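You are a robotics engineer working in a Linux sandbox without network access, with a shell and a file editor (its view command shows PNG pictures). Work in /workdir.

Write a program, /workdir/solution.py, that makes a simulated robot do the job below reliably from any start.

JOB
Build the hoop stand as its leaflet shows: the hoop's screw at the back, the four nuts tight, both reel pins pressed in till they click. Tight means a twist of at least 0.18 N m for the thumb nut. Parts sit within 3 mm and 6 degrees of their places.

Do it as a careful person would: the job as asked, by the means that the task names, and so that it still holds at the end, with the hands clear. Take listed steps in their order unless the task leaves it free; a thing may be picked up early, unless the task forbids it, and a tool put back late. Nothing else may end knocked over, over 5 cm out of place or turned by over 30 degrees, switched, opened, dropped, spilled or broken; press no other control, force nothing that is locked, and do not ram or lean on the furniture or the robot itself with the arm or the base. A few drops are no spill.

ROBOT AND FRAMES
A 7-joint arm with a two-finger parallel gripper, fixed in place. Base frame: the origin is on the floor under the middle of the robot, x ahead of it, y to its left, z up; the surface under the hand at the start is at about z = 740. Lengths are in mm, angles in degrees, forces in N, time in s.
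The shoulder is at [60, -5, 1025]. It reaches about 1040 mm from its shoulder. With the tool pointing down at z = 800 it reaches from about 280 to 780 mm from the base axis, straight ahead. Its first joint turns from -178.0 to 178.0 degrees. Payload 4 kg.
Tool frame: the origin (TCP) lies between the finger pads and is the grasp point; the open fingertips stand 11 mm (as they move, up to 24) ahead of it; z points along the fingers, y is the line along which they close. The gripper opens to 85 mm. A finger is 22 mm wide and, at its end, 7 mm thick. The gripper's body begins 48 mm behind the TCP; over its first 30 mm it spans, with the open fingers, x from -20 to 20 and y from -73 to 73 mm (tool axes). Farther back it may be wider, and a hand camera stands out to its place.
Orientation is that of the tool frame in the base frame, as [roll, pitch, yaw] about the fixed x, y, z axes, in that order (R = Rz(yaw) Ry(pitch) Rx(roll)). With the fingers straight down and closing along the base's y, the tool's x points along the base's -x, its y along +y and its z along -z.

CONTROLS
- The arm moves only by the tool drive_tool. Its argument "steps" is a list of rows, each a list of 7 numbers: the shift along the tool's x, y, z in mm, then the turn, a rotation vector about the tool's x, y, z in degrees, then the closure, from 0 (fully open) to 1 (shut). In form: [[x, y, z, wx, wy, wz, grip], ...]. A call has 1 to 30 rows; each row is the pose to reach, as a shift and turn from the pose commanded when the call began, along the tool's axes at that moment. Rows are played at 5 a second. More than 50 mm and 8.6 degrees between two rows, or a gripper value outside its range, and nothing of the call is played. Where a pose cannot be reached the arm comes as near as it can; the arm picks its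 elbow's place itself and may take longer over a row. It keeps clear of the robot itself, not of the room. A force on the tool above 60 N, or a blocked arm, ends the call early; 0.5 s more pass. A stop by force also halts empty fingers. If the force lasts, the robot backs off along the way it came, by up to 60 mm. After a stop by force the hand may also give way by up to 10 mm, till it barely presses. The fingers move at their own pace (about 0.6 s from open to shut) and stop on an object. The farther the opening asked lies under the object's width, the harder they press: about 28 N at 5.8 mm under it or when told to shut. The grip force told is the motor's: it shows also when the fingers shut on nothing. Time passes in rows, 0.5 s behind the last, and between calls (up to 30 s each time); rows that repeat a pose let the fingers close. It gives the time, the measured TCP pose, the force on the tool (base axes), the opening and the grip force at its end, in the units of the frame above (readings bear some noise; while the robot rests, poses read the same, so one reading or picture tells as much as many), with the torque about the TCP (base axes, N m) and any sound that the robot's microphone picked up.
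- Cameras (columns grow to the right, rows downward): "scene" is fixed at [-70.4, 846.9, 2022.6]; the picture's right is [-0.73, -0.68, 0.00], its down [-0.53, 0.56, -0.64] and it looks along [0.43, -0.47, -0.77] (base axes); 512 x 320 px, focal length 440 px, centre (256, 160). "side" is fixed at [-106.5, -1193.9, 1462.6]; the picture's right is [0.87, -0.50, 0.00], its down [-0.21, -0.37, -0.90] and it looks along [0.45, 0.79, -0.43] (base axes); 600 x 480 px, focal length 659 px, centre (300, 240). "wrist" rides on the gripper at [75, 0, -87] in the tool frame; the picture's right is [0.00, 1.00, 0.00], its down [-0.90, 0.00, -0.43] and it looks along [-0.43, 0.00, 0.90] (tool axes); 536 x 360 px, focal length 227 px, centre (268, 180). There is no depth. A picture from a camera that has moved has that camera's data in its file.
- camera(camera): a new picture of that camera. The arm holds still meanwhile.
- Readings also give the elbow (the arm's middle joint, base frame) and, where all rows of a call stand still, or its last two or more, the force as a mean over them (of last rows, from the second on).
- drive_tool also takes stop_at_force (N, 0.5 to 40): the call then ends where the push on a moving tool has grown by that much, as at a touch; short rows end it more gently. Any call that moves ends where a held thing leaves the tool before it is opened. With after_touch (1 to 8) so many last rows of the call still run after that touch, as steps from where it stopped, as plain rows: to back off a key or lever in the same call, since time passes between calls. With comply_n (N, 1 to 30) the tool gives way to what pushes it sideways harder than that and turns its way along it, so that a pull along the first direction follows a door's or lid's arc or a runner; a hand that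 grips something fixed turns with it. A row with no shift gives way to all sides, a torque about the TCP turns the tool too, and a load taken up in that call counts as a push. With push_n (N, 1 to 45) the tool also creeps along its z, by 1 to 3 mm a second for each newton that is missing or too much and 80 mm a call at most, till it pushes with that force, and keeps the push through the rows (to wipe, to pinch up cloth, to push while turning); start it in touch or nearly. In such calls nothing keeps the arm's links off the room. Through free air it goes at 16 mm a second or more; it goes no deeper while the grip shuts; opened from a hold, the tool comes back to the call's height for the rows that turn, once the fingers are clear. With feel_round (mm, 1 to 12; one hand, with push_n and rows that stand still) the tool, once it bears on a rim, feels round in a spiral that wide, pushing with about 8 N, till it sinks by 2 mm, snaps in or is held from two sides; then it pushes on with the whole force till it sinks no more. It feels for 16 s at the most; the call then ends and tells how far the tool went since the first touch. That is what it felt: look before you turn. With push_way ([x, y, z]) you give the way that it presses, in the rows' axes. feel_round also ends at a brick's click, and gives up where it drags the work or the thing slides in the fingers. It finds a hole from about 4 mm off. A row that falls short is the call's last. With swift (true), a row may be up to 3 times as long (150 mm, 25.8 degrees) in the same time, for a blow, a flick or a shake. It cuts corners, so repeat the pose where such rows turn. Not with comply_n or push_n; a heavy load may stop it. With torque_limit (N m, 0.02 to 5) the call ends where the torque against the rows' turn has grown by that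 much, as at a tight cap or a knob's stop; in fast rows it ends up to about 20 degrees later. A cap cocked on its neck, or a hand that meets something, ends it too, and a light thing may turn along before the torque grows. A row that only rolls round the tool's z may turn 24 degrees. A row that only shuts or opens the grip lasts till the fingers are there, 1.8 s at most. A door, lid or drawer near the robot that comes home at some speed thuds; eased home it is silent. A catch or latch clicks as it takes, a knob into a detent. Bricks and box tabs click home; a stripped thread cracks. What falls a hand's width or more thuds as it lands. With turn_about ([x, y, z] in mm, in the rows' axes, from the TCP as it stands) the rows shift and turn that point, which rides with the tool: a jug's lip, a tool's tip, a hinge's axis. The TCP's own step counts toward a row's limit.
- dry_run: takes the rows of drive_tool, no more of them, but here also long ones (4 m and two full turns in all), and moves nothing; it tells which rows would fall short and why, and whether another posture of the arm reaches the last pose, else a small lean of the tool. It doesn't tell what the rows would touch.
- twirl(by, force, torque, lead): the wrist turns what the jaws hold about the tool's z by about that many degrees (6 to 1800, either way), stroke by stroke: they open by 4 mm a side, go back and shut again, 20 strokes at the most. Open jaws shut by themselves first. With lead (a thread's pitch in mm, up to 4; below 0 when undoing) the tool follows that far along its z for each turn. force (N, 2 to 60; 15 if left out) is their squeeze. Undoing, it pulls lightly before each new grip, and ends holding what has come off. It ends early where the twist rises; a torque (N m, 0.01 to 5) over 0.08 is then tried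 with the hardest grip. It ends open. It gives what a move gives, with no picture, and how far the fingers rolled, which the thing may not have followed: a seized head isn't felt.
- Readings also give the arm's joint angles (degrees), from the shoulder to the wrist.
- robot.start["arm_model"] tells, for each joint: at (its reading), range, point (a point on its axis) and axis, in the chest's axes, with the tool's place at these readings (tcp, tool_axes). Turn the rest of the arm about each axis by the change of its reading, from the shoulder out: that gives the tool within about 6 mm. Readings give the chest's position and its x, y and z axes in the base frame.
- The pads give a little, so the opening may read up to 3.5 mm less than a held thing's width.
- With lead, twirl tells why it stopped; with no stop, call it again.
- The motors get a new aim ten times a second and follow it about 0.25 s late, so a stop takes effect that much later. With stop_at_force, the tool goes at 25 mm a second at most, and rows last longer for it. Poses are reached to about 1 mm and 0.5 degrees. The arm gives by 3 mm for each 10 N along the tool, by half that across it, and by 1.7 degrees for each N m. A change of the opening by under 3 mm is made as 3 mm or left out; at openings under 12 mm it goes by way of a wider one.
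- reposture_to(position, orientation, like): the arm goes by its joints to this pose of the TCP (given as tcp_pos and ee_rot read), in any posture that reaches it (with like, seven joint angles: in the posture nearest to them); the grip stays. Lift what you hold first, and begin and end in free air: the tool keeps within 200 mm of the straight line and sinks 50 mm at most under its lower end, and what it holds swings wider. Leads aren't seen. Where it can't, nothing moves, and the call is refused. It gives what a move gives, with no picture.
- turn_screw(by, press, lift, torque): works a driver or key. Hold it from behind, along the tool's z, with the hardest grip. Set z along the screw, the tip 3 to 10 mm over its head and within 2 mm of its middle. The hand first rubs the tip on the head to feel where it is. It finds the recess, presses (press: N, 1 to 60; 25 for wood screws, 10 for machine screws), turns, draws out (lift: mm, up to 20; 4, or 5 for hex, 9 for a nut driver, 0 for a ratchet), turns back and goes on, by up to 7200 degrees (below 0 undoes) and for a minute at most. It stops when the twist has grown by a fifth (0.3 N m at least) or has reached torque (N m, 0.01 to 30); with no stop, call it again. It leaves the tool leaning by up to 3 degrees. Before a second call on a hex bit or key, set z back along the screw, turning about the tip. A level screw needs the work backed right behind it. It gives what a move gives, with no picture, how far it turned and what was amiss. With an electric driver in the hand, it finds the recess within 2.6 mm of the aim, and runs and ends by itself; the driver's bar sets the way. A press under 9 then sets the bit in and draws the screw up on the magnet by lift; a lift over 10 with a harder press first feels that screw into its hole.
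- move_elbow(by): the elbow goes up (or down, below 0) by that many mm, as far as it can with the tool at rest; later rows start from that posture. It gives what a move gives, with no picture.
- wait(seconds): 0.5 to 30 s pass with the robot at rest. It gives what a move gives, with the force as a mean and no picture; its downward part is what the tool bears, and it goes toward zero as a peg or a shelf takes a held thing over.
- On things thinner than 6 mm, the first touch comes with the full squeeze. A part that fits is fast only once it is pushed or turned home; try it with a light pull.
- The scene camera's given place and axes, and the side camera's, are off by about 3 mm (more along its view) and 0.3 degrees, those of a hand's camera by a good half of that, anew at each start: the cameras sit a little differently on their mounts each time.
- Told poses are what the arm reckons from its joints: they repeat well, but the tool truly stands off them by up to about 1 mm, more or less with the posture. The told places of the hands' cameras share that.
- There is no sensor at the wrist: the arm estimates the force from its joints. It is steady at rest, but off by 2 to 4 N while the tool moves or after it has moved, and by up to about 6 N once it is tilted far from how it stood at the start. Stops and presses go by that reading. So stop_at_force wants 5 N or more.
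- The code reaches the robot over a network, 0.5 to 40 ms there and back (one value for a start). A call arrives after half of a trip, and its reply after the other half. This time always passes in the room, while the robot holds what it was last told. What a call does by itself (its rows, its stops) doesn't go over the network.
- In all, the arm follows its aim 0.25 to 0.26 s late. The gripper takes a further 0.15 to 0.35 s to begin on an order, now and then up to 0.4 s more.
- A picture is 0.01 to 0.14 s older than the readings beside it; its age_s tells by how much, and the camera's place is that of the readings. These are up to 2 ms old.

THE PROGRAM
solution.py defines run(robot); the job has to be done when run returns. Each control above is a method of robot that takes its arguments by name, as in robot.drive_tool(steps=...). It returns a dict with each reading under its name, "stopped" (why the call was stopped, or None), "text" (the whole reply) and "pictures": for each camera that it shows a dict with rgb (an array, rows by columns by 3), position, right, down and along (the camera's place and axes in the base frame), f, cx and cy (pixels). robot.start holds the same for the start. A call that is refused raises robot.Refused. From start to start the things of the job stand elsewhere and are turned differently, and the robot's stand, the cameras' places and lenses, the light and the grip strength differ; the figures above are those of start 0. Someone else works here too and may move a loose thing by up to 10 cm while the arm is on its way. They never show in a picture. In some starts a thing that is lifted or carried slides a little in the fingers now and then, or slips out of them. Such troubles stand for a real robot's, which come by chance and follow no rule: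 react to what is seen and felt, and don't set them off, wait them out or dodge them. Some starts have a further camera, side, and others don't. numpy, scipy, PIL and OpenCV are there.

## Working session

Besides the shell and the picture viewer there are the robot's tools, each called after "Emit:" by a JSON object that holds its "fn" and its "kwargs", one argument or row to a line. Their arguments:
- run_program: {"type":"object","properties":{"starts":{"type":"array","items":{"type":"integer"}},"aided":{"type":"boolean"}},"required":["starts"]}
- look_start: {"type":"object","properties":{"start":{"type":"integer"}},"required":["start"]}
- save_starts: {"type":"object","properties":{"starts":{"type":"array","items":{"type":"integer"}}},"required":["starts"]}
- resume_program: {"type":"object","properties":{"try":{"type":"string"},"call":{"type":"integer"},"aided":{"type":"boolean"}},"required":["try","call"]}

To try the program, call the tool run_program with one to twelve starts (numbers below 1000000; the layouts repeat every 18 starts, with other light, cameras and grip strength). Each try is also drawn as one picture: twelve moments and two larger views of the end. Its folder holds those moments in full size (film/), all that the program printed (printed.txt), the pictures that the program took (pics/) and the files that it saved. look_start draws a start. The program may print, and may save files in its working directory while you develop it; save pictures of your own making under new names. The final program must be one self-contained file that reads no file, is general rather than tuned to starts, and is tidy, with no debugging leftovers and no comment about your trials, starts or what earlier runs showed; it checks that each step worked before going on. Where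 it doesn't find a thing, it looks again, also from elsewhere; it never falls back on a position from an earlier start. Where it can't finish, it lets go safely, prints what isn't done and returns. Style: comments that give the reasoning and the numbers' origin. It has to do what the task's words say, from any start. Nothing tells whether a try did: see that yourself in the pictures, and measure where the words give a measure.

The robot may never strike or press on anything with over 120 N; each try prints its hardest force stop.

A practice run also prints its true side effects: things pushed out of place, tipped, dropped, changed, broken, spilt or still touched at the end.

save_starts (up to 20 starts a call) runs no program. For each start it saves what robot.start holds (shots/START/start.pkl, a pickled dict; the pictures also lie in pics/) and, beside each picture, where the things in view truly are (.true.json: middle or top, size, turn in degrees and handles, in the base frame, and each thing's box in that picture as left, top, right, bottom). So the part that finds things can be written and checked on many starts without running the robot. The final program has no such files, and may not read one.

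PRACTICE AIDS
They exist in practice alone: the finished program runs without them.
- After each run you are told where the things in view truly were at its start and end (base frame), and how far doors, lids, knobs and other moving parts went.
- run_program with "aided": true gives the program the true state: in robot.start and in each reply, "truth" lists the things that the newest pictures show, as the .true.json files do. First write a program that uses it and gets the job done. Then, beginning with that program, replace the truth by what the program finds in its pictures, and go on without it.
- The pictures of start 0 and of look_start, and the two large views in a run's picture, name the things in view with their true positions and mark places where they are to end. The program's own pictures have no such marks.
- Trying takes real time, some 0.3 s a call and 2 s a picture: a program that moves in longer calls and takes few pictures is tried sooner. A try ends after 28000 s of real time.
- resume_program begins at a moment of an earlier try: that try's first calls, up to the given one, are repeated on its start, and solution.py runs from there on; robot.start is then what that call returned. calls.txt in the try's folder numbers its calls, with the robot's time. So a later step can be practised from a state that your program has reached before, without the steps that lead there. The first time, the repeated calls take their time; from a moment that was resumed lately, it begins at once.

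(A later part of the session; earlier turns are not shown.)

```bash
cd /workdir; cat src/d_world.py src/b_parts.py
```

```text
# ---------------------------------------------------------------- the things on the table

STEP = 2.5  # cell of the plans of the table; about a pixel of a survey picture
HALF_TURN = Pose.flat(0, 0, 0, 180)


class Thing:
    """One thing on the table. A lost one keeps its last pose, so that the hand still avoids it.

    place: its pose in the base's frame once it is built in. failures: tool poses in which a grip on it failed.
    """

    def __init__(self, kind, pose):
        self.kind, self.pose, self.lost, self.place, self.failures = kind, pose, False, None, []

    @property
    def middle(self):
        return self.pose(self.kind.middle)


class Chart:
    """Pictures laid over each other on level planes: they agree only where a surface really is."""

    def __init__(self, views, corner, size):
        self.views, self.corner, self.size = views, np.array(corner, float), size
        x, y = np.meshgrid(corner[0] + STEP * np.arange(size[0]), corner[1] + STEP * np.arange(size[1]))
        self.weights = [np.float32(300 ** 2 / ((x - eye[0]) ** 2 + (y - eye[1]) ** 2 + (TABLE - eye[2]) ** 2))
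                        for eye in (view.camera.p for view in views)]
        self.unexplained = [view.clear.copy() for view in views]

    def explain(self, thing):
        """Sets aside the pixels that a known thing accounts for."""
        for view, unexplained in zip(self.views, self.unexplained):
            if thing.kind is LEAFLET:
                covered = view.silhouette(LEAFLET, thing.pose)
            else:
                covered = view.silhouette(thing.kind, thing.pose) * view.colour(thing.kind.colour)
            unexplained *= 1 - cv2.dilate(covered, np.ones((5, 5), np.uint8))

    def layer(self, colour, z):
        """For each cell at height z, the share of the pictures that show this colour there.

        A picture in which a known thing is in the way counts a quarter.
        """
        total = 0
        for view, weight, unexplained in zip(self.views, self.weights, self.unexplained):
            votes = np.dstack([view.colour(colour) * unexplained, 0.75 * unexplained + 0.25 * view.clear])
            total = total + weight[..., None] * cv2.warpPerspective(
                votes, view.plane(self.corner, STEP, z), self.size, flags=cv2.INTER_LINEAR | cv2.WARP_INVERSE_MAP)
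        return total[..., 0] / (total[..., 1] + 0.01)

    def candidates(self, kind, rest, allowed):
        """The best few poses like `rest`, shifted and turned on the table, with their scores.

        A pose scores by the thing's colour within its cross-sections and by the lack of it round them.
        """
        lying = rest.lying
        levels = [rest(kind.middle)[2]] if lying or kind.height < 30 else [rest.p[2] + 4, rest.p[2] + kind.height - 4]
        if kind in (PIN, HOOP) and not lying:
            levels = [rest.p[2] + (17 if kind is PIN else 2)]  # the collar, the cloth
        layers = [self.layer(kind.colour, z) for z in levels]
        marks = self.layer(kind.mark, rest(kind.middle)[2]) if kind.mark else None
        reach = int((kind.size + 12) / STEP)
        cells = np.stack(np.meshgrid(*[STEP * np.arange(-reach, reach + 1)] * 2, [0.0]), -1)[:, :, 0]
        period = (180 if kind.reversible else 360) if lying else kind.period
        yaws = np.arange(0, max(period, 1), 5 if kind.size > 60 else 10)
        if kind is LEAFLET:  # it faces the robot
            yaws = yaws[heading(yaws + 90)[:, :2] @ (self.corner + STEP * np.array(self.size) / 2) > 0]
        best, turns = np.zeros(allowed.shape, np.float32), np.zeros(allowed.shape)
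        for yaw in yaws:
            into = (Pose.flat(0, 0, 0, yaw) @ rest).inverse()
            score = 0
            for z, layer in zip(levels, layers):
                depth = kind.distance(into(cells + z * UP), kind.colours)
                inside, outside = depth < 0.5, (depth < 10) & (kind.distance(into(cells + z * UP)) > 2.5)
                kernel = inside / inside.sum() - outside / outside.sum()
                score = score + cv2.filter2D(layer, -1, kernel, borderType=cv2.BORDER_CONSTANT) / len(levels)
            if kind.mark:
                inside = np.min([kind.distance(into(cells + z * UP), [kind.mark])
                                 for z in rest(kind.middle)[2] + np.array([0, 5])], 0) < 1
                marked = cv2.filter2D(marks, -1, inside / inside.sum(), borderType=cv2.BORDER_CONSTANT)
                score = score * np.minimum(marked / 0.1, 1) + 0.1 * marked
            turns[score > best] = yaw
            best = np.maximum(best, score)
        best *= allowed
        for _ in range(3):
            row, column = np.unravel_index(best.argmax(), best.shape)
            if best[row, column] > 0.2:
                yield best[row, column], Pose.flat(*(self.corner + STEP * np.array([column, row])), 0, turns[row, column]) @ rest
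            cv2.circle(best, (int(column), int(row)), int(0.6 * kind.size / STEP), 0, -1)


class World:
    """The table and what stands on it, kept up to date from the hand camera's pictures.

    mirages: places at which the jaws were shut on a thing and found nothing.
    """

    def __init__(self, views):
        self.things, self.mirages, self.mount, self.mat = [], [], np.zeros(6), mat_tone(views)
        for view in views:
            self.adopt(view)
        # The table is the hull of the largest patch of mat within the arm's reach.
        chart = Chart(views, (-700, -1200), (800, 960))
        mat = cv2.morphologyEx(np.uint8(chart.layer("mat", TABLE) > 0.4), cv2.MORPH_OPEN, np.ones((5, 5), np.uint8))
        patches = cv2.findContours(mat, cv2.RETR_EXTERNAL, cv2.CHAIN_APPROX_SIMPLE)[0]
        if not patches:
            raise Impasse("the table is not in sight")
        hull = cv2.convexHull(max(patches, key=cv2.contourArea))
        left, top, *size = cv2.boundingRect(hull)
        self.corner, self.size = chart.corner + STEP * np.array([left - 2, top - 2]), (size[0] + 4, size[1] + 4)
        self.table = cv2.fillPoly(np.zeros(self.size[::-1], np.uint8), [hull - [left - 2, top - 2]], 1)

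    @property
    def centre(self):
        return self.corner + STEP * np.mean(np.nonzero(self.table), 1)[::-1]

    def adopt(self, view):
        view.camera = view.told.stepped(self.mount)
        view.sort_colours(self.mat)
        return view

    def all(self, kind):
        return [thing for thing in self.things if thing.kind is kind]

    @property
    def base(self):
        return self.all(BASE)[0]

    def missing(self):
        return [kind for kind in KINDS if sum(not thing.lost for thing in self.all(kind)) < kind.count]

    def move(self, thing, pose):
        """Gives a thing its new pose; the parts that are built in go along with the base."""
        thing.pose, thing.lost = pose, False
        for part in self.things:
            if thing.kind is BASE and part.place is not None:
                part.pose = pose @ part.place

    def distances(self, points, skip=None):
        """For each solid that comes near, its distance from each of the points."""
        low, high = points.min(0) - 30, points.max(0) + 30
        for thing in self.things:
            if thing is not skip and np.linalg.norm(np.clip(thing.middle, low, high) - thing.middle) < thing.kind.size:
                local = thing.pose.inverse()(points)
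                yield from (solid.distance(local) for solid in thing.kind.solids)

    def rests(self, kind):
        """The ways in which a loose thing may rest, each with the cells in which it may."""
        def top_of(thing):
            plan = (thing.pose(thing.kind.solids[0].corners)[:, :2] - self.corner) / STEP
            return cv2.fillPoly(np.zeros_like(self.table), [np.int32(plan)], 1)

        grounds = [(TABLE, self.table)]
        if kind.grip and kind not in (PILLAR, BLOCK):
            grounds += [(TABLE + BASE.height, top_of(base)) for base in self.all(BASE)]
        if kind.lying:  # a small part may have fallen onto the cloth
            grounds += [(hoop.pose.p[2] + 2, top_of(hoop)) for hoop in self.all(HOOP) if hoop.place]
        if kind is PIN:
            yield from ((Pose((TABLE + 10) * UP), top_of(block)) for block in self.all(BLOCK))
        for z, cells in grounds:
            if kind is not PIN:
                yield Pose(z * UP), cells
            if kind.lying:
                yield kind.lying.shifted(z * UP), cells
            if kind is NUT:
                yield kind.inverted.shifted(z * UP), cells

    @staticmethod
    def measure(views, kind, pose, leeway=5.0):
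        """Fits a resting thing in the four pictures that show it best."""
        views = sorted((view for view in views if view.sight(kind, pose) > 0.3),
                       key=lambda view: np.linalg.norm(view.camera.p - pose.p) / view.sight(kind, pose))[:4]
        turn = 6.0 if kind.period or pose.lying else 0.0
        return fit_edges(views, kind, pose, [leeway, leeway, 0, 0, 0, turn], (8, 4, 2, 1.5) if leeway > 2 else (3, 1.5))

    def search(self, views, kinds=KINDS):
        """Looks in these pictures for every thing of these kinds that is missing."""
        chart = Chart(views, self.corner, self.size)
        for view, unexplained in zip(views, chart.unexplained):
            unexplained *= cv2.warpPerspective(self.table, view.plane(self.corner, STEP, TABLE), view.shape[::-1])
        for thing in self.things:
            if not thing.lost:
                chart.explain(thing)
        for kind in kinds:
            while kind in self.missing():
                found = [self.judge(views, kind, score, pose) for rest, cells in self.rests(kind)
                         for score, pose in chart.candidates(kind, rest, cells)]
                merit, pose = max(found, key=lambda pair: pair[0], default=(0, None))
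                note('found', kind.name, [round(float(m), 2) for m, _ in found], pose); MERITS.append((kind.name, [round(float(m), 2) for m, p in found if p is pose or apart(p.p, pose.p) < 15]))  #DEV
                if merit < 0.4:
                    break
                if len(self.all(kind)) < kind.count:
                    self.things.append(Thing(kind, pose))
                    thing = self.things[-1]
                else:
                    thing = min((old for old in self.all(kind) if old.lost), key=lambda old: apart(old.pose.p, pose.p))
                self.move(thing, pose)
                chart.explain(thing)

    def judge(self, views, kind, score, pose):
        """Merit and exact pose of a candidate."""
        if kind is LEAFLET:
            return score, pose
        if kind is BASE and self.all(BASE) and self.base.pose.gap(pose)[1] > 90:
            pose = pose @ HALF_TURN
        fit = self.measure(views, kind, pose)
        middle = fit.pose(kind.middle)
        if any(other.kind.distance(other.pose.inverse()(middle)) < 0 for other in self.things if not other.lost):
            return 0.0, pose
        # Only pins are laid out on their sides; anything else is taken as fallen on clear evidence alone.
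        doubt = 0.9 if pose.lean > 45 and kind is not PIN else 1.0
        doubt *= 0.75 ** sum(apart(middle, mirage) < kind.size for mirage in self.mirages)
        return np.sqrt(score * fit.share) * doubt, fit.pose

    def refit(self, view, thing):
        """Measures a thing again in one close picture; False if its edges aren't there."""
        kind, pose = thing.kind, thing.pose
        turn = 6.0 if kind.period or pose.lying else 0.0
        fit = fit_edges([view], kind, pose, [1.5, 1.5, 0, 0, 0, turn / 4], (3, 2, 1.5))
        # Wider searches must do clearly better. Only its small screw tells the hoop's turn.
        for yaw in (0, 10, -10, 20, -20) if kind is HOOP else (0,):
            wide = fit_edges([view], kind, pose @ Pose.flat(0, 0, 0, yaw), [5, 5, 0, 0, 0, turn], (10, 5, 2.5, 1.5))
            if wide.count > fit.count + (4 if kind is HOOP else 0.15 * fit.count):
                fit = wide
        note('  refit', kind.name, fit.share, fit.count, fit.pose.p - pose.p, wrap(fit.pose.yaw - pose.yaw))  #DEV
        good = fit.count >= 12 and fit.share > (0.3 if kind is BASE else 0.45)
        if good:
            self.move(thing, fit.pose)
        return good

    def notice_losses(self, view, sure=()):
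        """Marks as lost the loose things that have left bare mat behind."""
        for thing in self.things:
            kind = thing.kind
            if not (thing.lost or thing in sure or kind is LEAFLET) and thing.place is None and view.sight(kind, thing.pose) > 0.6:
                covered = np.max([view.silhouette(kind, thing.pose, colour) for colour in kind.colours], 0)
                covered = cv2.erode(covered, np.ones((3, 3), np.uint8)) * view.clear
                bare = (covered * view.colour("mat")).sum() / max(covered.sum(), 1)
                thing.lost = covered.sum() > 100 and bare > (0.08 if kind is BASE else 0.5)
                if thing.lost: note('lost', kind.name, thing.pose, bare)  #DEV

    def review(self, view, target=None, held=None):
        """Brings the near things up to date from one picture. The target is lost unless its edges are found."""
        def near(thing):
            if thing.kind is BASE:
                return apart(thing.middle, view.camera.p) < 250
            return (thing.place is None and thing.kind is not LEAFLET and view.sight(thing.kind, thing.pose) > 0.5
                    and np.linalg.norm(thing.middle - view.camera.p) < 250 + thing.kind.size)

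        sure = [thing for thing in self.things
                if thing is held or not thing.lost and (thing is target or near(thing)) and self.refit(view, thing)]
        self.notice_losses(view, sure)
        if target and target not in sure:
            target.lost = True
        kinds = [kind for kind in self.missing() if kind is not LEAFLET]
        if kinds:
            self.search([view], kinds)

    def calibrate(self, views):
        """Finds the camera's seat on the hand from pictures of the base with the hand turned several ways.

        These close pictures also tell, by the holes, which way round the base stands.
        """
        fit = max((fit_edges(views, BASE, pose, [3, 3, 0.5, 0, 0, 1], (6, 3, 2, 1.5), calibrate=True)
                   for pose in (self.base.pose, self.base.pose @ HALF_TURN)), key=lambda way: way.count)
        note('calibrate', fit.pose, fit.share, fit.mount)  #DEV
        if fit.share > 0.4:
            self.mount = fit.mount
            self.move(self.base, Pose([*fit.pose.p[:2], TABLE], fit.pose.R))
        return fit.share > 0.4


# ---------------------------------------------------------------- shapes of the parts

class Solid:
    """An upright prism in a part's frame: round, perhaps with a bore, or oblong with these half sides."""

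    def __init__(self, colour, low, high, radius=0.0, bore=0.0, half=None, at=(0, 0)):
        self.colour, self.low, self.high, self.radius, self.bore = colour, low, high, radius, bore
        self.half, self.at = half, np.r_[at, 0.0]
        if half is None:
            self.outward = heading(np.linspace(0, 360, max(24, int(1.6 * radius)), endpoint=False))
            self.rim = self.corners = self.at + radius * self.outward
            self.inner = self.at + bore * self.outward
            if bore:
                self.rim, self.outward = np.vstack([self.rim, self.inner]), np.vstack([self.outward, -self.outward])
        else:
            sides = [(angle, along) for angle in (0, 90, 180, 270)
                     for length in [half[angle % 180 == 0]] for along in np.linspace(-length, length, int(length / 2) + 4)[1:-1]]
            angles, along = np.array(sides).T
            self.outward = heading(angles)
            self.rim = self.at + self.outward * np.r_[half, 0] + heading(angles + 90) * along[:, None]
            self.corners = self.at + np.array([[1, 1, 0], [-1, 1, 0], [-1, -1, 0], [1, -1, 0]]) * np.r_[half, 0]

    def distance(self, points):
        """From each point to the surface; below zero inside."""
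        x, y, z = np.moveaxis(points - self.at, -1, 0)
        gaps = [np.maximum(self.low - z, z - self.high)]
        if self.half is not None:
            gaps += [np.abs(x) - self.half[0], np.abs(y) - self.half[1]]
        else:
            r = np.hypot(x, y)
            gaps.append(np.maximum(r - self.radius, self.bore - r) if self.bore else r - self.radius)
        return np.linalg.norm(np.maximum(gaps, 0), axis=0) + np.minimum(np.max(gaps, 0), 0)

    def ends(self, plan):
        return np.array([plan + self.low * UP, plan + self.high * UP])

    def outline(self, eye):
        """Rows of (point, way out of the material, way along the edge) on the outline seen from eye.

        An edge belongs to the outline where just one of its two faces is turned to the eye.
        """
        facing = ((eye - self.rim) * self.outward).sum(1) > 0
        rows = []
        for z, side in ((self.high, 1), (self.low, -1)):
            rim = np.stack([self.rim + z * UP, self.outward + side * UP, np.cross(UP, self.outward)], 1)
            rows += list(rim[facing != (side * (eye[2] - z) > 0)])
        if self.half is None and apart(eye, self.at) > self.radius:
            spread = np.degrees(np.arccos(self.radius / apart(eye, self.at)))
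            for way in heading(bearing(eye - self.at) + np.array([spread, -spread])):
                rows += [[self.at + self.radius * way + z * UP, way, UP] for z in np.arange(self.low + 2, self.high - 1, 2.5)]
        return np.reshape(rows, (-1, 3, 3))


class Kind:
    """A kind of thing: its solids, the mouths (x, y, z, radius) of its holes, and how it is handled.

    period: the turn about its z after which it looks the same, 0 if it is round. mark: a colour
    that tells it from others. grip: width and height of the place to pinch, and the height under
    which the fingertips may not go. wall: for a ring, the radius of that place and its bearings.
    tilt: how far the hand may lean when it puts the part in. lying: its pose on its side.
    reversible: either end may be its foot.
    """

    def __init__(self, name, solids, holes=(), count=1, period=0, mark=None, grip=None, wall=None,
                 tilt=0, lying=None, reversible=False):
        self.name, self.solids, self.count, self.period, self.mark = name, solids, count, period, mark
        self.grip, self.wall, self.tilt, self.lying, self.reversible = grip, wall, tilt, lying, reversible
        self.holes = [Solid(None, z, z, radius, at=(x, y)) for x, y, z, radius in holes]
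        self.colours = sorted({solid.colour for solid in solids if solid.colour})
        self.colour = "+".join(self.colours)
        self.height = max(solid.high for solid in solids if solid.colour)
        self.middle = UP * self.height / 2
        self.inverted = Pose(self.height * UP, rot([180, 0, 0]))
        self.points = np.vstack([end for solid in solids for end in solid.ends(solid.corners)])
        self.size = np.linalg.norm(self.points - self.middle, axis=1).max()

    def distance(self, points, colours=None):
        return np.min([solid.distance(points) for solid in self.solids if colours is None or solid.colour in colours], 0)


def on_side(height, radius, slope=0.0):
    """A round part lying along x with its foot ahead, the axis sloping down from the foot."""
    R = rot([0, -90 - slope, 0])
    return Pose(UP * radius - R[:, 2] * height, R)


def ring(name, colour, bore, hole, wall, rim=()):
    solids = [Solid(colour, 0, 9, 74, bore), *rim] + [Solid(colour, 0, 9, 14, at=lug) for lug in LUGS]
    return Kind(name, solids, [(*lug, 9, hole) for lug in LUGS], period=90, grip=(74 - bore, 4, 2), tilt=26,
                wall=(wall, [side + off for side in (0, 90, 180, 270) for off in (0, -14, 14)]))


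def reel(colour):
    solids = [Solid("wood", 0, 4, 16), Solid(colour, 4, 38, 15.5), Solid("wood", 38, 42, 16)]
    return Kind(colour + " reel", solids, [(0, 0, 42, 3.8), (0, 0, 0, 3.8)], mark=colour, grip=(32, 30, 8), tilt=21,
                lying=on_side(21, 16), reversible=True)


# The kit's sizes, measured in close pictures. In the base's frame x runs toward the reels and y
# to the back. The rods are 6 thick; they are given as 10 so that no point of the hand misses them.
LUGS = [(60, 60), (-60, -60), (-60, 60), (60, -60)]
MIDDLE = np.array([-40, 0])
RODS = MIDDLE + LUGS
BACK_HOLE, MIDDLE_HOLE, RECESS = (100, 62), (100, 8), (100, -56)

# The leaflet is known by its foot, at y = 0; it leans back by 29 degrees, here as six steps.
LEAFLET = Kind("leaflet", [Solid("other", 0, 2, half=(210, 30), at=(0, 30))]
               + [Solid(None, 0, 45 * k + 45, half=(210, 120 - 12.5 * k), at=(0, 120 + 12.5 * k)) for k in range(6)],
               period=360)
BASE = Kind("base", [Solid("wood", 0, 22, half=(135, 95))] + [Solid(None, 22, 123, 5, at=rod) for rod in RODS],
            [(*BACK_HOLE, 22, 3.26), (*MIDDLE_HOLE, 22, 3.26), (*RECESS, 22, 23)], period=180)
BLOCK = Kind("pin block", [Solid("wood", 0, 20, half=(50, 25))], [(-25, 0, 20, 3.6), (25, 0, 20, 3.6)], period=180,
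             grip=(50, 10, 6))
SEAT = ring("seat ring", "cream", 55.5, 3.55, 64.75, [Solid("cream", 0, 13, 74, 68.4)])
CLAMP = ring("clamp ring", "teal", 58.5, 3.65, 66.25)
HOOP = Kind("hoop", [Solid("wood", 0, 16, 66, 62), Solid("wood", 2, 16, 62, 58), Solid("cream", 1, 2, 58),
                     Solid("brass", 4, 12, half=(3, 6), at=(-7, 72)), Solid("brass", 4, 12, half=(3, 6), at=(7, 72)),
                     Solid("brass", 6, 10, half=(4.2, 3.4), at=(16, 73))], period=360, mark="brass",
            grip=(8, 10, 6), wall=(62, range(135, 406, 15)), tilt=26)
PILLAR = Kind("pillar", [Solid("wood", 0, 55, 11.7)], [(0, 0, 55, 3.45), (0, 0, 0, 3.45)], count=4,
              grip=(24, 44, 8), tilt=11, lying=on_side(27.5, 12), reversible=True)
NUT = Kind("thumb nut", [Solid("brass", 0, 4.6, 7), Solid("brass", 4.6, 14, 12.1)], [(0, 0, 14, 3.1), (0, 0, 0, 3.1)],
           count=4, grip=(25, 9, 3), tilt=3, lying=on_side(7, 12.1))
PIN = Kind("reel pin", [Solid("cream", 0, 10, 3), Solid("cream", 10, 20, 9), Solid("cream", 20, 70, 3)], count=2,
           grip=(6, 48, 22), tilt=50, lying=on_side(20, 9, 7))
GREEN, PURPLE = reel("green"), reel("purple")
CUSHION = Kind("pincushion", [Solid("wood", 0, 22, 22)]
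               + [Solid("red", 22, 22 + z, 21 * np.sqrt(1 - (z / 18) ** 2)) for z in (3, 7, 11, 14, 16.5)],
               mark="red", grip=(44, 20, 13), tilt=21, lying=on_side(11, 22))

# Large things are looked for first, so that their pixels cannot be taken for small ones.
KINDS = [BASE, LEAFLET, HOOP, SEAT, CLAMP, BLOCK, CUSHION, GREEN, PURPLE, PILLAR, NUT, PIN]
```

```bash
cd /workdir; cat src/a_geom.py src/a_zdev.py src/c_view.py; cat ed.py; cat st.sh
```

```text
"""Builds the hoop stand in the order of its leaflet.

The hand camera surveys the table and keeps a model of every thing on it. Each part is gripped
where that model leaves room, measured again in the fingers over its place, and lowered by feel.
Lengths are in mm, angles in degrees, forces in N.
"""
import contextlib
import functools
import itertools

import cv2
import numpy as np
from scipy.spatial.transform import Rotation

TABLE = 740.0
UP = np.array([0.0, 0.0, 1.0])


class Trouble(Exception):
    """A step went wrong; it is worth a fresh look and another try."""


class Impasse(Exception):
    """The job cannot go on."""


# ---------------------------------------------------------------- geometry

def rot(vector):
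    """Rotation matrix of a rotation vector."""
    return cv2.Rodrigues(np.radians(np.asarray(vector, float)))[0]


def rotvec(matrix):
    return Rotation.from_matrix(matrix).as_rotvec(degrees=True)


def wrap(angle, period=360.0):
    return (angle + period / 2) % period - period / 2


def heading(angle):
    angle = np.radians(angle)
    return np.stack([np.cos(angle), np.sin(angle), 0 * angle], -1)


def bearing(vector):
    return float(np.degrees(np.arctan2(vector[1], vector[0])))


def apart(a, b):
    """Distance between two places as seen from above."""
    return float(np.hypot(a[0] - b[0], a[1] - b[1]))


class Pose:
    """A rigid frame: origin p, and axes in the columns of R."""

    def __init__(self, p, R=None):
        self.p = np.array(p, float)
        self.R = np.eye(3) if R is None else np.array(R, float)

    @staticmethod
    def flat(x, y, z, yaw=0.0):
        return Pose([x, y, z], rot([0, 0, yaw]))

    def __call__(self, points):
        return np.asarray(points, float) @ self.R.T + self.p

    def __matmul__(self, other):
        return Pose(self(other.p), self.R @ other.R)

    def inverse(self):
        return Pose(-self.R.T @ self.p, self.R.T)

    def shifted(self, by):
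        return Pose(self.p + by, self.R)

    def stepped(self, step):
        """This frame after a shift and a turn (six numbers) along its own axes."""
        return self @ Pose(step[:3], rot(step[3:]))

    def step_to(self, other):
        between = self.inverse() @ other
        return np.r_[between.p, rotvec(between.R)]

    def gap(self, other):
        """Distance and angle to another frame."""
        step = self.step_to(other)
        return np.linalg.norm(step[:3]), np.linalg.norm(step[3:])

    @property
    def yaw(self):
        return bearing(self.R[:, 0])

    @property
    def lean(self):
        """Angle between the frame's z and the vertical."""
        return float(np.degrees(np.arccos(np.clip(self.R[2, 2], -1, 1))))

    @property
    def lying(self):
        return 45 < self.lean < 135
import sys, pickle, time  #DEV
LOG = [sys.stdout]  #DEV
CLOCK = [0.0]  #DEV
def fmt(x):  #DEV
    if isinstance(x, Pose): return '<%.1f %.1f %.1f y%.1f l%.1f>' % (*x.p, x.yaw, x.lean)  #DEV
    if isinstance(x, np.ndarray): return '[' + ' '.join('%.2f' % v for v in x.ravel()) + ']'  #DEV
    if isinstance(x, (float, np.floating)): return '%.2f' % x  #DEV
    return str(x)  #DEV
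def note(*x):  #DEV
    if LOG[0]: print('%.0f' % CLOCK[0], *map(fmt, x), file=LOG[0], flush=True)  #DEV
MERITS = []  #DEV
PICTURES, CALLS, SNAPS, SKIP = [0], [0], {}, set()  #DEV
def trace(control, arguments, reply):  #DEV
    CLOCK[0] = reply['time']; CALLS[0] += 1  #DEV
    options = {k: v for k, v in arguments.items() if k != 'steps'}  #DEV
    if control != 'wait': note('      .', CALLS[0], control[:5], len(arguments.get('steps', '')), options or '', reply['tcp_pos'], reply['ee_rot'], 'F', reply['wrist_force'], 'w', reply['grip_width'], 'j3,7', reply['joint angles'][2], reply['joint angles'][6], (reply['stopped'] or '')[:70], reply.get('heard') or '', reply.get('fingers rolled', ''))  #DEV
def snapshot(job):  #DEV
    SNAPS[PICTURES[0]] = dict(tcp=(job.arm.pose.p, job.arm.pose.R), w=job.arm.width, mount=job.world.mount, mat=job.world.mat, held=job.held and job.held.kind.name, hold=job.held and (job.grip.hold.p, job.grip.hold.R),  #DEV
        things=[(t.kind.name, t.pose.p, t.pose.R, t.lost, t.place is not None) for t in job.world.things])  #DEV
    if LOG[0] not in (None, sys.stdout): pickle.dump(SNAPS, open('snaps.pkl', 'wb'))  #DEV


# ---------------------------------------------------------------- pictures

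# Colours as (log R/G, log B/G) less those of the green mat, which takes out the light's cast
# and the exposure: middle and spread of each, measured on the parts.
COLOURS = {
    "mat": ((0.0, 0.0), (0.06, 0.06)),
    "cream": ((0.2, 0.02), (0.05, 0.07)),
    "wood": ((0.41, -0.25), (0.11, 0.11)),
    "teal": ((-0.5, 0.09), (0.2, 0.08)),
    "green": ((-0.24, -0.28), (0.12, 0.11)),
    "purple": ((0.66, 0.58), (0.25, 0.22)),
    "red": ((0.85, 0.01), (0.22, 0.09)),
    "brass": ((0.39, -0.85), (0.16, 0.2)),
}

# The left finger's outline in the hand camera's picture at four openings, from the knuckle over
# the tip (eighth point) and down the pad's near edge; then the palm's.
FINGER_OUTLINES = {
    0: [32, 360, 186, 255, 202, 252, 232, 255, 238, 243, 247, 208, 257, 199, 267, 199, 267, 240, 265, 285, 260, 360],
    25: [20, 360, 150, 255, 166, 252, 195, 255, 206, 243, 222, 208, 233, 199, 244, 199, 234, 240, 233, 285, 233, 360],
    51: [5, 360, 112, 263, 128, 259, 158, 261, 175, 247, 196, 212, 208, 202, 220, 202, 200, 246, 200, 295, 207, 360],
    85: [-60, 360, 40, 286, 60, 283, 92, 283, 120, 267, 156, 223, 169, 212, 183, 212, 147, 266, 150, 308, 168, 360],
}
PALM_OUTLINE = [(165, 360), (205, 326), (268, 326), (268, 360)]


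def hand_mask(shape, opening, holding):
    """1 where the hand camera sees past the hand, with 4 px to spare for the camera's seat."""
    finger = np.array([np.interp(opening, list(FINGER_OUTLINES), column)
                       for column in zip(*FINGER_OUTLINES.values())]).reshape(-1, 2)
    pad = np.vstack([finger[7:], finger[:6:-1] + [(20, 0), (20, 40), (18, 44), (9, 34)]])
    mask = np.ones(shape, np.uint8)
    for outline in [finger, PALM_OUTLINE] + ([] if holding else [pad]):
        cv2.fillPoly(mask, [np.int32(outline)], 0)
    return cv2.erode(mask & mask[:, ::-1], np.ones((9, 9), np.uint8)).astype(np.float32)


def mat_tone(views):
    """Tone of the mat: the commonest pale green in these pictures."""
    tones = np.vstack([view.tone[view.clear > 0][::5] for view in views])
    green = -tones[:, 0] - tones[:, 1]
    tones = tones[(green > 0.14) & (green < 0.5) & (tones[:, 2] > 4.2)]
    if len(tones) < 500:
        raise Impasse("the green mat is not in sight")
    counts, reds, blues = np.histogram2d(tones[:, 0], tones[:, 1], 100, [[-0.6, 0.4]] * 2)
    red, blue = np.unravel_index(cv2.GaussianBlur(counts, (0, 0), 1.5).argmax(), counts.shape)
    return np.median(tones[np.abs(tones[:, :2] - [reds[red], blues[blue]]).max(1) < 0.06], 0)


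class View:
    """A picture with its camera's place and a map of each colour; `opening` is for the hand camera."""

    def __init__(self, picture, opening=None, holding=False):
        axes = np.array([picture[key] for key in ("right", "down", "along")], float).T
        self.camera = self.told = Pose(picture["position"], Rotation.from_matrix(axes).as_matrix())
        self.f = picture["f"]
        self.centre = np.array([picture["cx"], picture["cy"]]) - 0.5
        self.rgb = picture["rgb"].astype(np.float32)
        self.shape = self.rgb.shape[:2]
        self.clear = np.ones(self.shape, np.float32) if opening is None else hand_mask(self.shape, opening, holding)
        # log R/G, log B/G and log brightness; the 6 keeps black from blowing up.
        level = np.log(cv2.GaussianBlur(self.rgb, (0, 0), 0.7) + 6)
        self.tone = np.dstack([level[..., 0] - level[..., 1], level[..., 2] - level[..., 1], level.mean(2)])
        self.maps = {}

    def sort_colours(self, mat):
        tone = self.tone - mat
        misfit = np.array([(((tone[..., :2] - np.float32(middle)) / np.float32(spread)) ** 2).sum(2)
                           for middle, spread in COLOURS.values()])
        best = np.where(misfit.min(0) < 9, misfit.argmin(0), -1)
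        self.maps = {name: (best == i).astype(np.float32) for i, name in enumerate(COLOURS)}
        self.maps["cream"] *= tone[..., 2] > -0.6
        self.maps["other"] = 1 - self.maps["mat"]

    def colour(self, name):
        """1 where this colour is the likeliest, 0 elsewhere. Names may be joined by '+'."""
        if name not in self.maps:
            self.maps[name] = np.max([self.maps[key] for key in name.split("+")], 0)
        return self.maps[name]

    def project(self, points, camera=None):
        camera = camera or self.camera
        local = (np.asarray(points, float) - camera.p) @ camera.R
        return np.clip(self.centre + self.f * local[..., :2] / np.maximum(local[..., 2:], 1.0), -9999, 9999)

    def plane(self, corner, step, z):
        """Homography from the cells of a level grid at height z to pixels."""
        lens = np.array([[self.f, 0, self.centre[0]], [0, self.f, self.centre[1]], [0, 0, 1]])
        return lens @ self.camera.R.T @ np.column_stack([[step, 0, 0], [0, step, 0], np.r_[corner, z] - self.camera.p])

    def silhouette(self, kind, pose, colour=None):
        """1 on the pixels that the thing covers, or its solids of one colour do."""
        mask = np.zeros(self.shape, np.uint8)
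        for solid in kind.solids:
            if colour in (None, solid.colour):
                outlines = [cv2.convexHull(np.float32(self.project(pose(solid.ends(solid.corners))).reshape(-1, 2)))]
                if solid.bore:
                    mouths = np.float32(self.project(pose(solid.ends(solid.inner))))
                    through = cv2.intersectConvexConvex(*map(cv2.convexHull, mouths))[1]
                    if through is not None and np.abs(through).max() < 1e4:
                        outlines.append(through)
                cv2.fillPoly(mask, [np.int32(outline * 16) for outline in outlines], 1, shift=4)
        return mask

    def sight(self, kind, pose):
        """The share of the thing's outline that is in the picture and not behind the hand."""
        return float(sample(self.clear, self.project(pose(kind.points))[None]).mean())


def sample(image, pixels, method=cv2.INTER_LINEAR):
    """Values of an image at a two-dimensional array of pixels; 0 outside it."""
    pixels = pixels.astype(np.float32)
    return cv2.remap(image, pixels[..., 0], pixels[..., 1], method)


# ---------------------------------------------------------------- fitting outlines

def find_edges(view, camera, kind, pose, window, lenient):
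    """Looks for each point of a thing's outline and holes within `window` px of where it should be.

    Returns the points that are in sight, their normals in the picture, the pixels at which the
    edge was found, and whether it was. An outline has the solid's colour on its inner side only
    (if lenient, a strong edge may have it on both); a hole is darker than the face round it.
    """
    eye = pose.inverse()(camera.p)
    groups = [(colour, np.vstack([solid.outline(eye) for solid in kind.solids if solid.colour == colour]))
              for colour in kind.colours]
    groups += [(None, np.stack([hole.rim + hole.high * UP, -hole.outward, np.cross(UP, hole.outward)], 1))
               for hole in kind.holes if (eye[2] - hole.high) * (1 if hole.high else -1) > 0.4 * apart(eye, hole.at)]
    # Profiles across the edge run in quarter pixels; `gap` samples (1.75 px) is clear of the blur.
    gap = 7
    offsets = np.arange(-int(4 * window) - gap, int(4 * window) + gap + 1) / 4
    results = []
    for colour, rows in groups:
        points, outward, along = rows.swapaxes(0, 1)
        pixels = view.project(pose(points), camera)
        tangent = view.project(pose(points + 0.1 * along), camera) - pixels
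        normal = tangent[:, ::-1] * [1, -1] / (np.linalg.norm(tangent, axis=1)[:, None] + 1e-9)
        normal *= np.sign(((view.project(pose(points + 0.1 * outward), camera) - pixels) * normal).sum(1))[:, None]
        grid = pixels[:, None] + offsets[None, :, None] * normal[:, None]
        seen = sample(view.clear, grid).min(1) > 0.99
        profile = cv2.GaussianBlur(sample(view.rgb, grid, cv2.INTER_CUBIC), (0, 1), 2.0, sigmaY=1e-3)
        slope = np.gradient(profile, axis=1)[:, gap:-gap] * 4
        if colour is None:
            strength, gate = np.maximum(-slope.sum(2) / np.sqrt(3), 0), 1.0
        else:
            change = profile[:, 2 * gap:] - profile[:, :-2 * gap]
            strength = np.maximum((slope * change).sum(2) / (np.linalg.norm(change, axis=2) + 1e-6), 0)
            own = sample(view.colour(colour), grid)
            gate = own[:, :-2 * gap] * (1 - (0.6 if lenient else 1.0) * own[:, 2 * gap:])
            seen &= sample(view.silhouette(kind, pose, colour), (view.project(pose(points)) + 1.7 * normal)[None])[0] == 0
        peak = np.zeros(strength.shape, bool)
        peak[:, 1:-1] = (strength[:, 1:-1] >= strength[:, :-2]) & (strength[:, 1:-1] > strength[:, 2:])
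        merit = strength * gate * peak * np.exp(-0.5 * (offsets[gap:-gap] / window) ** 2)
        best, index = np.clip(merit.argmax(1), 1, merit.shape[1] - 2), np.arange(len(points))
        left, middle, right = (strength[index, best + k] for k in (-1, 0, 1))
        offset = offsets[gap + best] + np.clip((right - left) / (4 * middle - 2 * left - 2 * right + 1e-6), -1, 1) / 4
        found = merit[index, best] > 2.0
        results.append((points[seen], normal[seen], (pixels + offset[:, None] * normal)[seen], found[seen]))
    return [np.concatenate(column) for column in zip(*results)]


class Fit:
    """A thing's pose, the share and the count of its edge points in sight that agree with it."""

    def __init__(self, pose, share=0.0, count=0, mount=None):
        self.pose, self.share, self.count, self.mount = pose, share, count, mount


def fit_edges(views, kind, pose, leeway, windows=(4, 2.5, 1.5, 1.5), frame=None, lenient=False, calibrate=False):
    """Moves a thing until its edges lie on those in the pictures.

    leeway: how far the pose may be off along and about the axes of `frame`, by default level axes
    at the thing's middle. With calibrate, the camera's seat on the hand is fitted as well; its
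    leeway is what the task gives for it.
    """
    frame = frame or Pose(pose(kind.middle))
    inside = frame.inverse() @ pose
    leeway = np.r_[leeway, np.array([1.8, 1.8, 3.0, 0.2, 0.2, 0.2]) * calibrate]
    free = np.flatnonzero(leeway)
    state = np.zeros(12)

    def placed(state):
        return (frame.stepped(state[:6]) @ inside,
                [view.told.stepped(state[6:]) if calibrate else view.camera for view in views])

    def misses(state):
        now, cameras = placed(state)
        return np.concatenate([((view.project(now(points), camera) - pixels) * normal).sum(1)
                               for view, camera, (points, normal, pixels, _) in zip(views, cameras, marks)])

    if not views:
        return Fit(pose)
    for window in windows:
        now, cameras = placed(state)
        marks = [find_edges(view, camera, kind, now, window, lenient) for view, camera in zip(views, cameras)]
        found = np.concatenate([mark[3] for mark in marks])
        if found.sum() < 8:
            return Fit(pose)
        for softness in (window, window / 2, window / 4):
            miss = misses(state)
            slopes = np.array([(misses(state + 0.01 * np.eye(12)[i]) - miss) / 0.01 for i in free]).T
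            # Neighbouring points share their errors, so each counts as if it were 0.7 px off.
            weight = found / (1 + (miss / softness) ** 2) ** 2 / 0.7 ** 2
            normal = slopes.T @ (weight[:, None] * slopes) + np.diag(leeway[free] ** -2.0)
            state[free] -= np.linalg.solve(normal, slopes.T @ (weight * miss) + state[free] / leeway[free] ** 2)
    good = found & (np.abs(misses(state)) < 0.8)
    return Fit(placed(state)[0], float(good.mean()), int(good.sum()), state[6:])
def sub(f,*pairs):
    s=open(f).read()
    for a,b in zip(pairs[::2],pairs[1::2]):
        assert s.count(a)==1,(f,a,s.count(a)); s=s.replace(a,b)
    open(f,'w').write(s)
def cut(f,a,b,new):
    s=open(f).read(); i=s.index(a); j=s.index(b,i) if b else len(s); open(f,'w').write(s[:i]+new+s[j:])
#!/bin/bash
# st.sh runprefix : compact per-try statistics
for d in runs/$1_start*; do python - $d <<'P'
import sys,re
d=sys.argv[1]; out=[]; 
for l in open(d+'/log.txt'):
    w=l.split()
    if len(w)<2: continue
    if w[1]=='STEP': out.append('|'+w[2]+':')
    elif w[1]=='probe': out[-1]+='.'
    elif w[1]=='put': out[-1]+='P'
    elif w[1]=='ASIDE': out[-1]+='A'
    elif w[1]=='lost': out[-1]+='L'
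    elif w[1]=='find': out[-1]+='F'
    elif w[1]=='TROUBLE' and out: out[-1]+='T'
    elif w[1]=='SCREW': out[-1]+='(%d%s)'%(float(w[2]),'t' if w[3]=='True' else '')
print(d.split('start')[1],''.join(out))
P
done
```

```bash
cd /workdir; ls runs | tail -14; grep -h -E "RIPPLE|SCREW" runs/028_start224/log.txt | cut -c1-200 | head -50; echo; grep -h -E "RIPPLE|SCREW" runs/028_start221/log.txt | cut -c1-200 | head -40
```

```text
026_start216
027_start216
028_start221
028_start222
028_start223
028_start224
028_start225
028_start226
028_start227
028_start228
028_start229
028_start230
028_start231
028_start232
971 RIPPLE 2160.00 0.00 [24.3, 24.3, 24.3, 24.3, 24.3, 24.3, 24.3, 24.3, 24.3, 24.3, 24.3, 24.3] twist 0.14 -0.03
986 RIPPLE 2250.00 0.00 [25.1, 25.1, 25.1, 25.1, 25.1, 25.1, 25.1, 25.1, 25.1, 25.1, 25.1, 25.1] twist -0.02 -0.19
1002 RIPPLE 2340.00 0.13 [24.8, 24.8, 24.8, 24.8, 25.1, 25.1, 25.1, 25.1, 24.8, 24.8, 24.8, 25.1] twist -0.15 -0.33
1017 RIPPLE 2430.00 0.37 [25.1, 25.1, 24.8, 24.3, 24.8, 25.1, 25.1, 25.1, 24.8, 24.3, 24.8, 25.1] twist -0.06 -0.21
1021 SCREW 2430.00 True
1052 RIPPLE 2160.00 0.17 [24.3, 24.3, 24.3, 24.3, 24.3, 24.3, 24.3, 24.3, 24.3, 24.8, 24.8, 24.8] twist -0.11 -0.22
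1069 RIPPLE 2250.00 0.34 [25.1, 25.1, 25.1, 24.8, 24.3, 24.8, 25.1, 25.1, 25.1, 25.1, 24.3, 24.8] twist -0.12 -0.31
1073 SCREW 2250.00 True
1108 RIPPLE 2160.00 0.00 [24.3, 24.3, 24.3, 24.3, 24.3, 24.3, 24.3, 24.3, 24.3, 24.3, 24.3, 24.3] twist 0.13 -0.04
1125 RIPPLE 2250.00 0.16 [25.1, 25.1, 25.1, 25.1, 25.1, 25.1, 25.1, 25.1, 25.1, 25.1, 24.8, 24.3] twist 0.06 -0.18
1140 RIPPLE 2340.00 0.34 [25.1, 24.8, 24.3, 24.8, 25.1, 25.1, 25.1, 25.1, 24.3, 24.8, 25.1, 25.1] twist -0.08 -0.32
1145 SCREW 2340.00 True
1175 RIPPLE 2160.00 0.00 [24.3, 24.3, 24.3, 24.3, 24.3, 24.3, 24.3, 24.3, 24.3, 24.3, 24.3, 24.3] twist 0.09 -0.04
1192 RIPPLE 2250.00 0.13 [24.3, 24.8, 24.8, 24.8, 25.1, 25.1, 25.1, 25.1, 24.8, 24.8, 25.1, 25.1] twist -0.12 -0.28
1207 RIPPLE 2340.00 0.26 [25.1, 25.1, 24.8, 24.8, 25.1, 25.1, 25.1, 25.1, 24.8, 24.3, 24.8, 25.1] twist -0.10 -0.24
1211 SCREW 2340.00 True
1234 RIPPLE 2520.00 0.17 [25.1, 25.1, 25.1, 24.8, 24.8, 25.1, 25.1, 25.1, 25.1, 24.8, 24.8, 25.1] twist -0.19 -0.41
1250 RIPPLE 2610.00 0.25 [25.1, 25.1, 25.1, 24.8, 24.8, 25.1, 25.1, 25.1, 25.1, 24.8, 24.3, 25.1] twist -0.04 -0.34
1254 SCREW 2610.00 True
1278 RIPPLE 2340.00 0.17 [25.1, 25.1, 25.1, 25.1, 24.8, 24.8, 25.1, 25.1, 25.1, 25.1, 24.8, 24.8] twist -0.10 -0.30
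1294 RIPPLE 2430.00 0.17 [25.1, 25.1, 25.1, 25.1, 24.8, 24.8, 25.1, 25.1, 25.1, 25.1, 24.8, 24.8] twist -0.10 -0.29
1311 RIPPLE 2520.00 0.25 [25.1, 25.1, 25.1, 25.1, 24.3, 24.8, 25.1, 25.1, 25.1, 25.1, 24.8, 24.8] twist -0.12 -0.39
1315 SCREW 2520.00 True
1339 RIPPLE 2430.00 0.17 [25.1, 25.1, 24.8, 24.8, 25.1, 25.1, 25.1, 25.1, 24.8, 24.8, 25.1, 25.1] twist -0.06 -0.20
1353 RIPPLE 2520.00 0.37 [25.1, 25.1, 24.8, 24.3, 24.8, 25.1, 25.1, 25.1, 24.8, 24.3, 24.8, 25.1] twist -0.09 -0.37
1357 SCREW 2520.00 True
1380 RIPPLE 2430.00 0.37 [25.1, 25.1, 24.8, 24.3, 24.8, 25.1, 25.1, 25.1, 24.8, 24.3, 24.8, 25.1] twist -0.14 -0.46
1384 SCREW 2430.00 True
1408 RIPPLE 2700.00 0.37 [25.1, 25.1, 25.1, 24.8, 24.3, 24.8, 25.1, 25.1, 25.1, 24.8, 24.3, 24.8] twist -0.06 -0.29
1412 SCREW 2700.00 True
1436 RIPPLE 2610.00 0.17 [25.1, 25.1, 25.1, 25.1, 24.8, 24.8, 25.1, 25.1, 25.1, 25.1, 24.8, 24.8] twist -0.08 -0.32
1451 RIPPLE 2700.00 0.17 [25.1, 25.1, 25.1, 25.1, 24.8, 24.8, 25.1, 25.1, 25.1, 25.1, 24.8, 24.8] twist -0.15 -0.49
1466 RIPPLE 2790.00 0.17 [25.1, 25.1, 25.1, 25.1, 24.8, 24.8, 25.1, 25.1, 25.1, 25.1, 24.8, 24.8] twist -0.14 -0.28
1481 RIPPLE 2880.00 0.17 [25.1, 25.1, 25.1, 25.1, 24.8, 24.8, 25.1, 25.1, 25.1, 25.1, 24.8, 24.8] twist -0.11 -0.31
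1497 RIPPLE 2970.00 0.17 [25.1, 25.1, 25.1, 25.1, 24.8, 24.8, 25.1, 25.1, 25.1, 25.1, 24.8, 24.8] twist -0.11 -0.34
1513 RIPPLE 3060.00 0.17 [25.1, 25.1, 25.1, 25.1, 24.8, 24.8, 25.1, 25.1, 25.1, 25.1, 24.8, 24.8] twist -0.07 -0.40
1529 RIPPLE 3150.00 0.17 [25.1, 25.1, 25.1, 25.1, 24.8, 24.8, 25.1, 25.1, 25.1, 25.1, 24.8, 24.8] twist -0.06 -0.18
1545 RIPPLE 3240.00 0.17 [25.1, 25.1, 25.1, 25.1, 24.8, 24.8, 25.1, 25.1, 25.1, 25.1, 24.8, 24.8] twist -0.05 -0.38
1561 RIPPLE 3330.00 0.17 [25.1, 25.1, 25.1, 25.1, 24.8, 24.8, 25.1, 25.1, 25.1, 25.1, 24.8, 24.8] twist -0.05 -0.27
1576 RIPPLE 3420.00 0.17 [25.1, 25.1, 25.1, 25.1, 24.8, 24.8, 25.1, 25.1, 25.1, 25.1, 24.8, 24.8] twist -0.08 -0.34
1591 RIPPLE 3510.00 0.17 [25.1, 25.1, 25.1, 25.1, 24.8, 24.8, 25.1, 25.1, 25.1, 25.1, 24.8, 24.8] twist -0.06 -0.33
1606 RIPPLE 3600.00 0.17 [25.1, 25.1, 25.1, 25.1, 24.8, 24.8, 25.1, 25.1, 25.1, 25.1, 24.8, 24.8] twist -0.08 -0.32
1611 SCREW 3600.00 False

803 RIPPLE 2160.00 0.00 [24.5, 24.5, 24.5, 24.5, 24.5, 24.5, 24.5, 24.5, 24.5, 24.5, 24.5, 24.5] twist -0.02 -0.12
820 RIPPLE 2250.00 0.17 [25.2, 25.2, 25.2, 25.2, 25.2, 25.2, 25.2, 24.8, 24.5, 24.5, 24.5, 24.8] twist -0.17 -0.32
836 RIPPLE 2340.00 0.37 [25.2, 25.2, 25.2, 24.8, 24.5, 24.8, 25.2, 25.2, 25.2, 24.8, 24.5, 24.8] twist -0.18 -0.34
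840 SCREW 2340.00 True
869 RIPPLE 2160.00 0.00 [24.8, 24.8, 24.8, 24.8, 24.8, 24.8, 24.8, 24.8, 24.8, 24.8, 24.8, 24.8] twist -0.21 -0.36
886 RIPPLE 2250.00 0.28 [25.2, 24.5, 24.8, 25.2, 25.2, 25.2, 25.2, 24.8, 24.8, 25.2, 25.2, 25.2] twist -0.19 -0.38
890 SCREW 2250.00 True
923 RIPPLE 2160.00 0.00 [24.5, 24.5, 24.5, 24.5, 24.5, 24.5, 24.5, 24.5, 24.5, 24.5, 24.5, 24.5] twist -0.11 -0.19
939 RIPPLE 2250.00 0.15 [25.2, 25.2, 25.2, 25.2, 25.2, 25.2, 25.2, 24.8, 24.5, 24.5, 24.8, 24.8] twist -0.17 -0.29
954 RIPPLE 2340.00 0.34 [24.5, 24.8, 25.2, 25.2, 25.2, 24.8, 24.5, 24.8, 25.2, 25.2, 25.2, 25.2] twist -0.16 -0.28
959 SCREW 2340.00 True
991 RIPPLE 2160.00 0.00 [24.5, 24.5, 24.5, 24.5, 24.5, 24.5, 24.5, 24.5, 24.5, 24.5, 24.5, 24.5] twist -0.04 -0.14
1007 RIPPLE 2250.00 0.32 [24.8, 24.8, 24.8, 25.2, 25.2, 25.2, 24.8, 24.5, 24.8, 25.2, 25.2, 25.2] twist -0.17 -0.42
1011 SCREW 2250.00 True
1039 RIPPLE 2430.00 0.23 [25.2, 25.2, 25.2, 25.2, 24.8, 24.8, 25.2, 25.2, 25.2, 25.2, 24.8, 24.8] twist -0.23 -0.35
1043 SCREW 2430.00 True
1068 RIPPLE 2340.00 0.32 [24.8, 24.8, 25.2, 25.2, 25.2, 24.8, 24.5, 24.8, 25.2, 25.2, 25.2, 24.8] twist -0.17 -0.33
1072 SCREW 2340.00 True
1096 RIPPLE 2430.00 0.23 [24.8, 24.8, 25.2, 25.2, 25.2, 25.2, 24.8, 24.8, 25.2, 25.2, 25.2, 25.2] twist -0.15 -0.24
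1100 SCREW 2430.00 True
```

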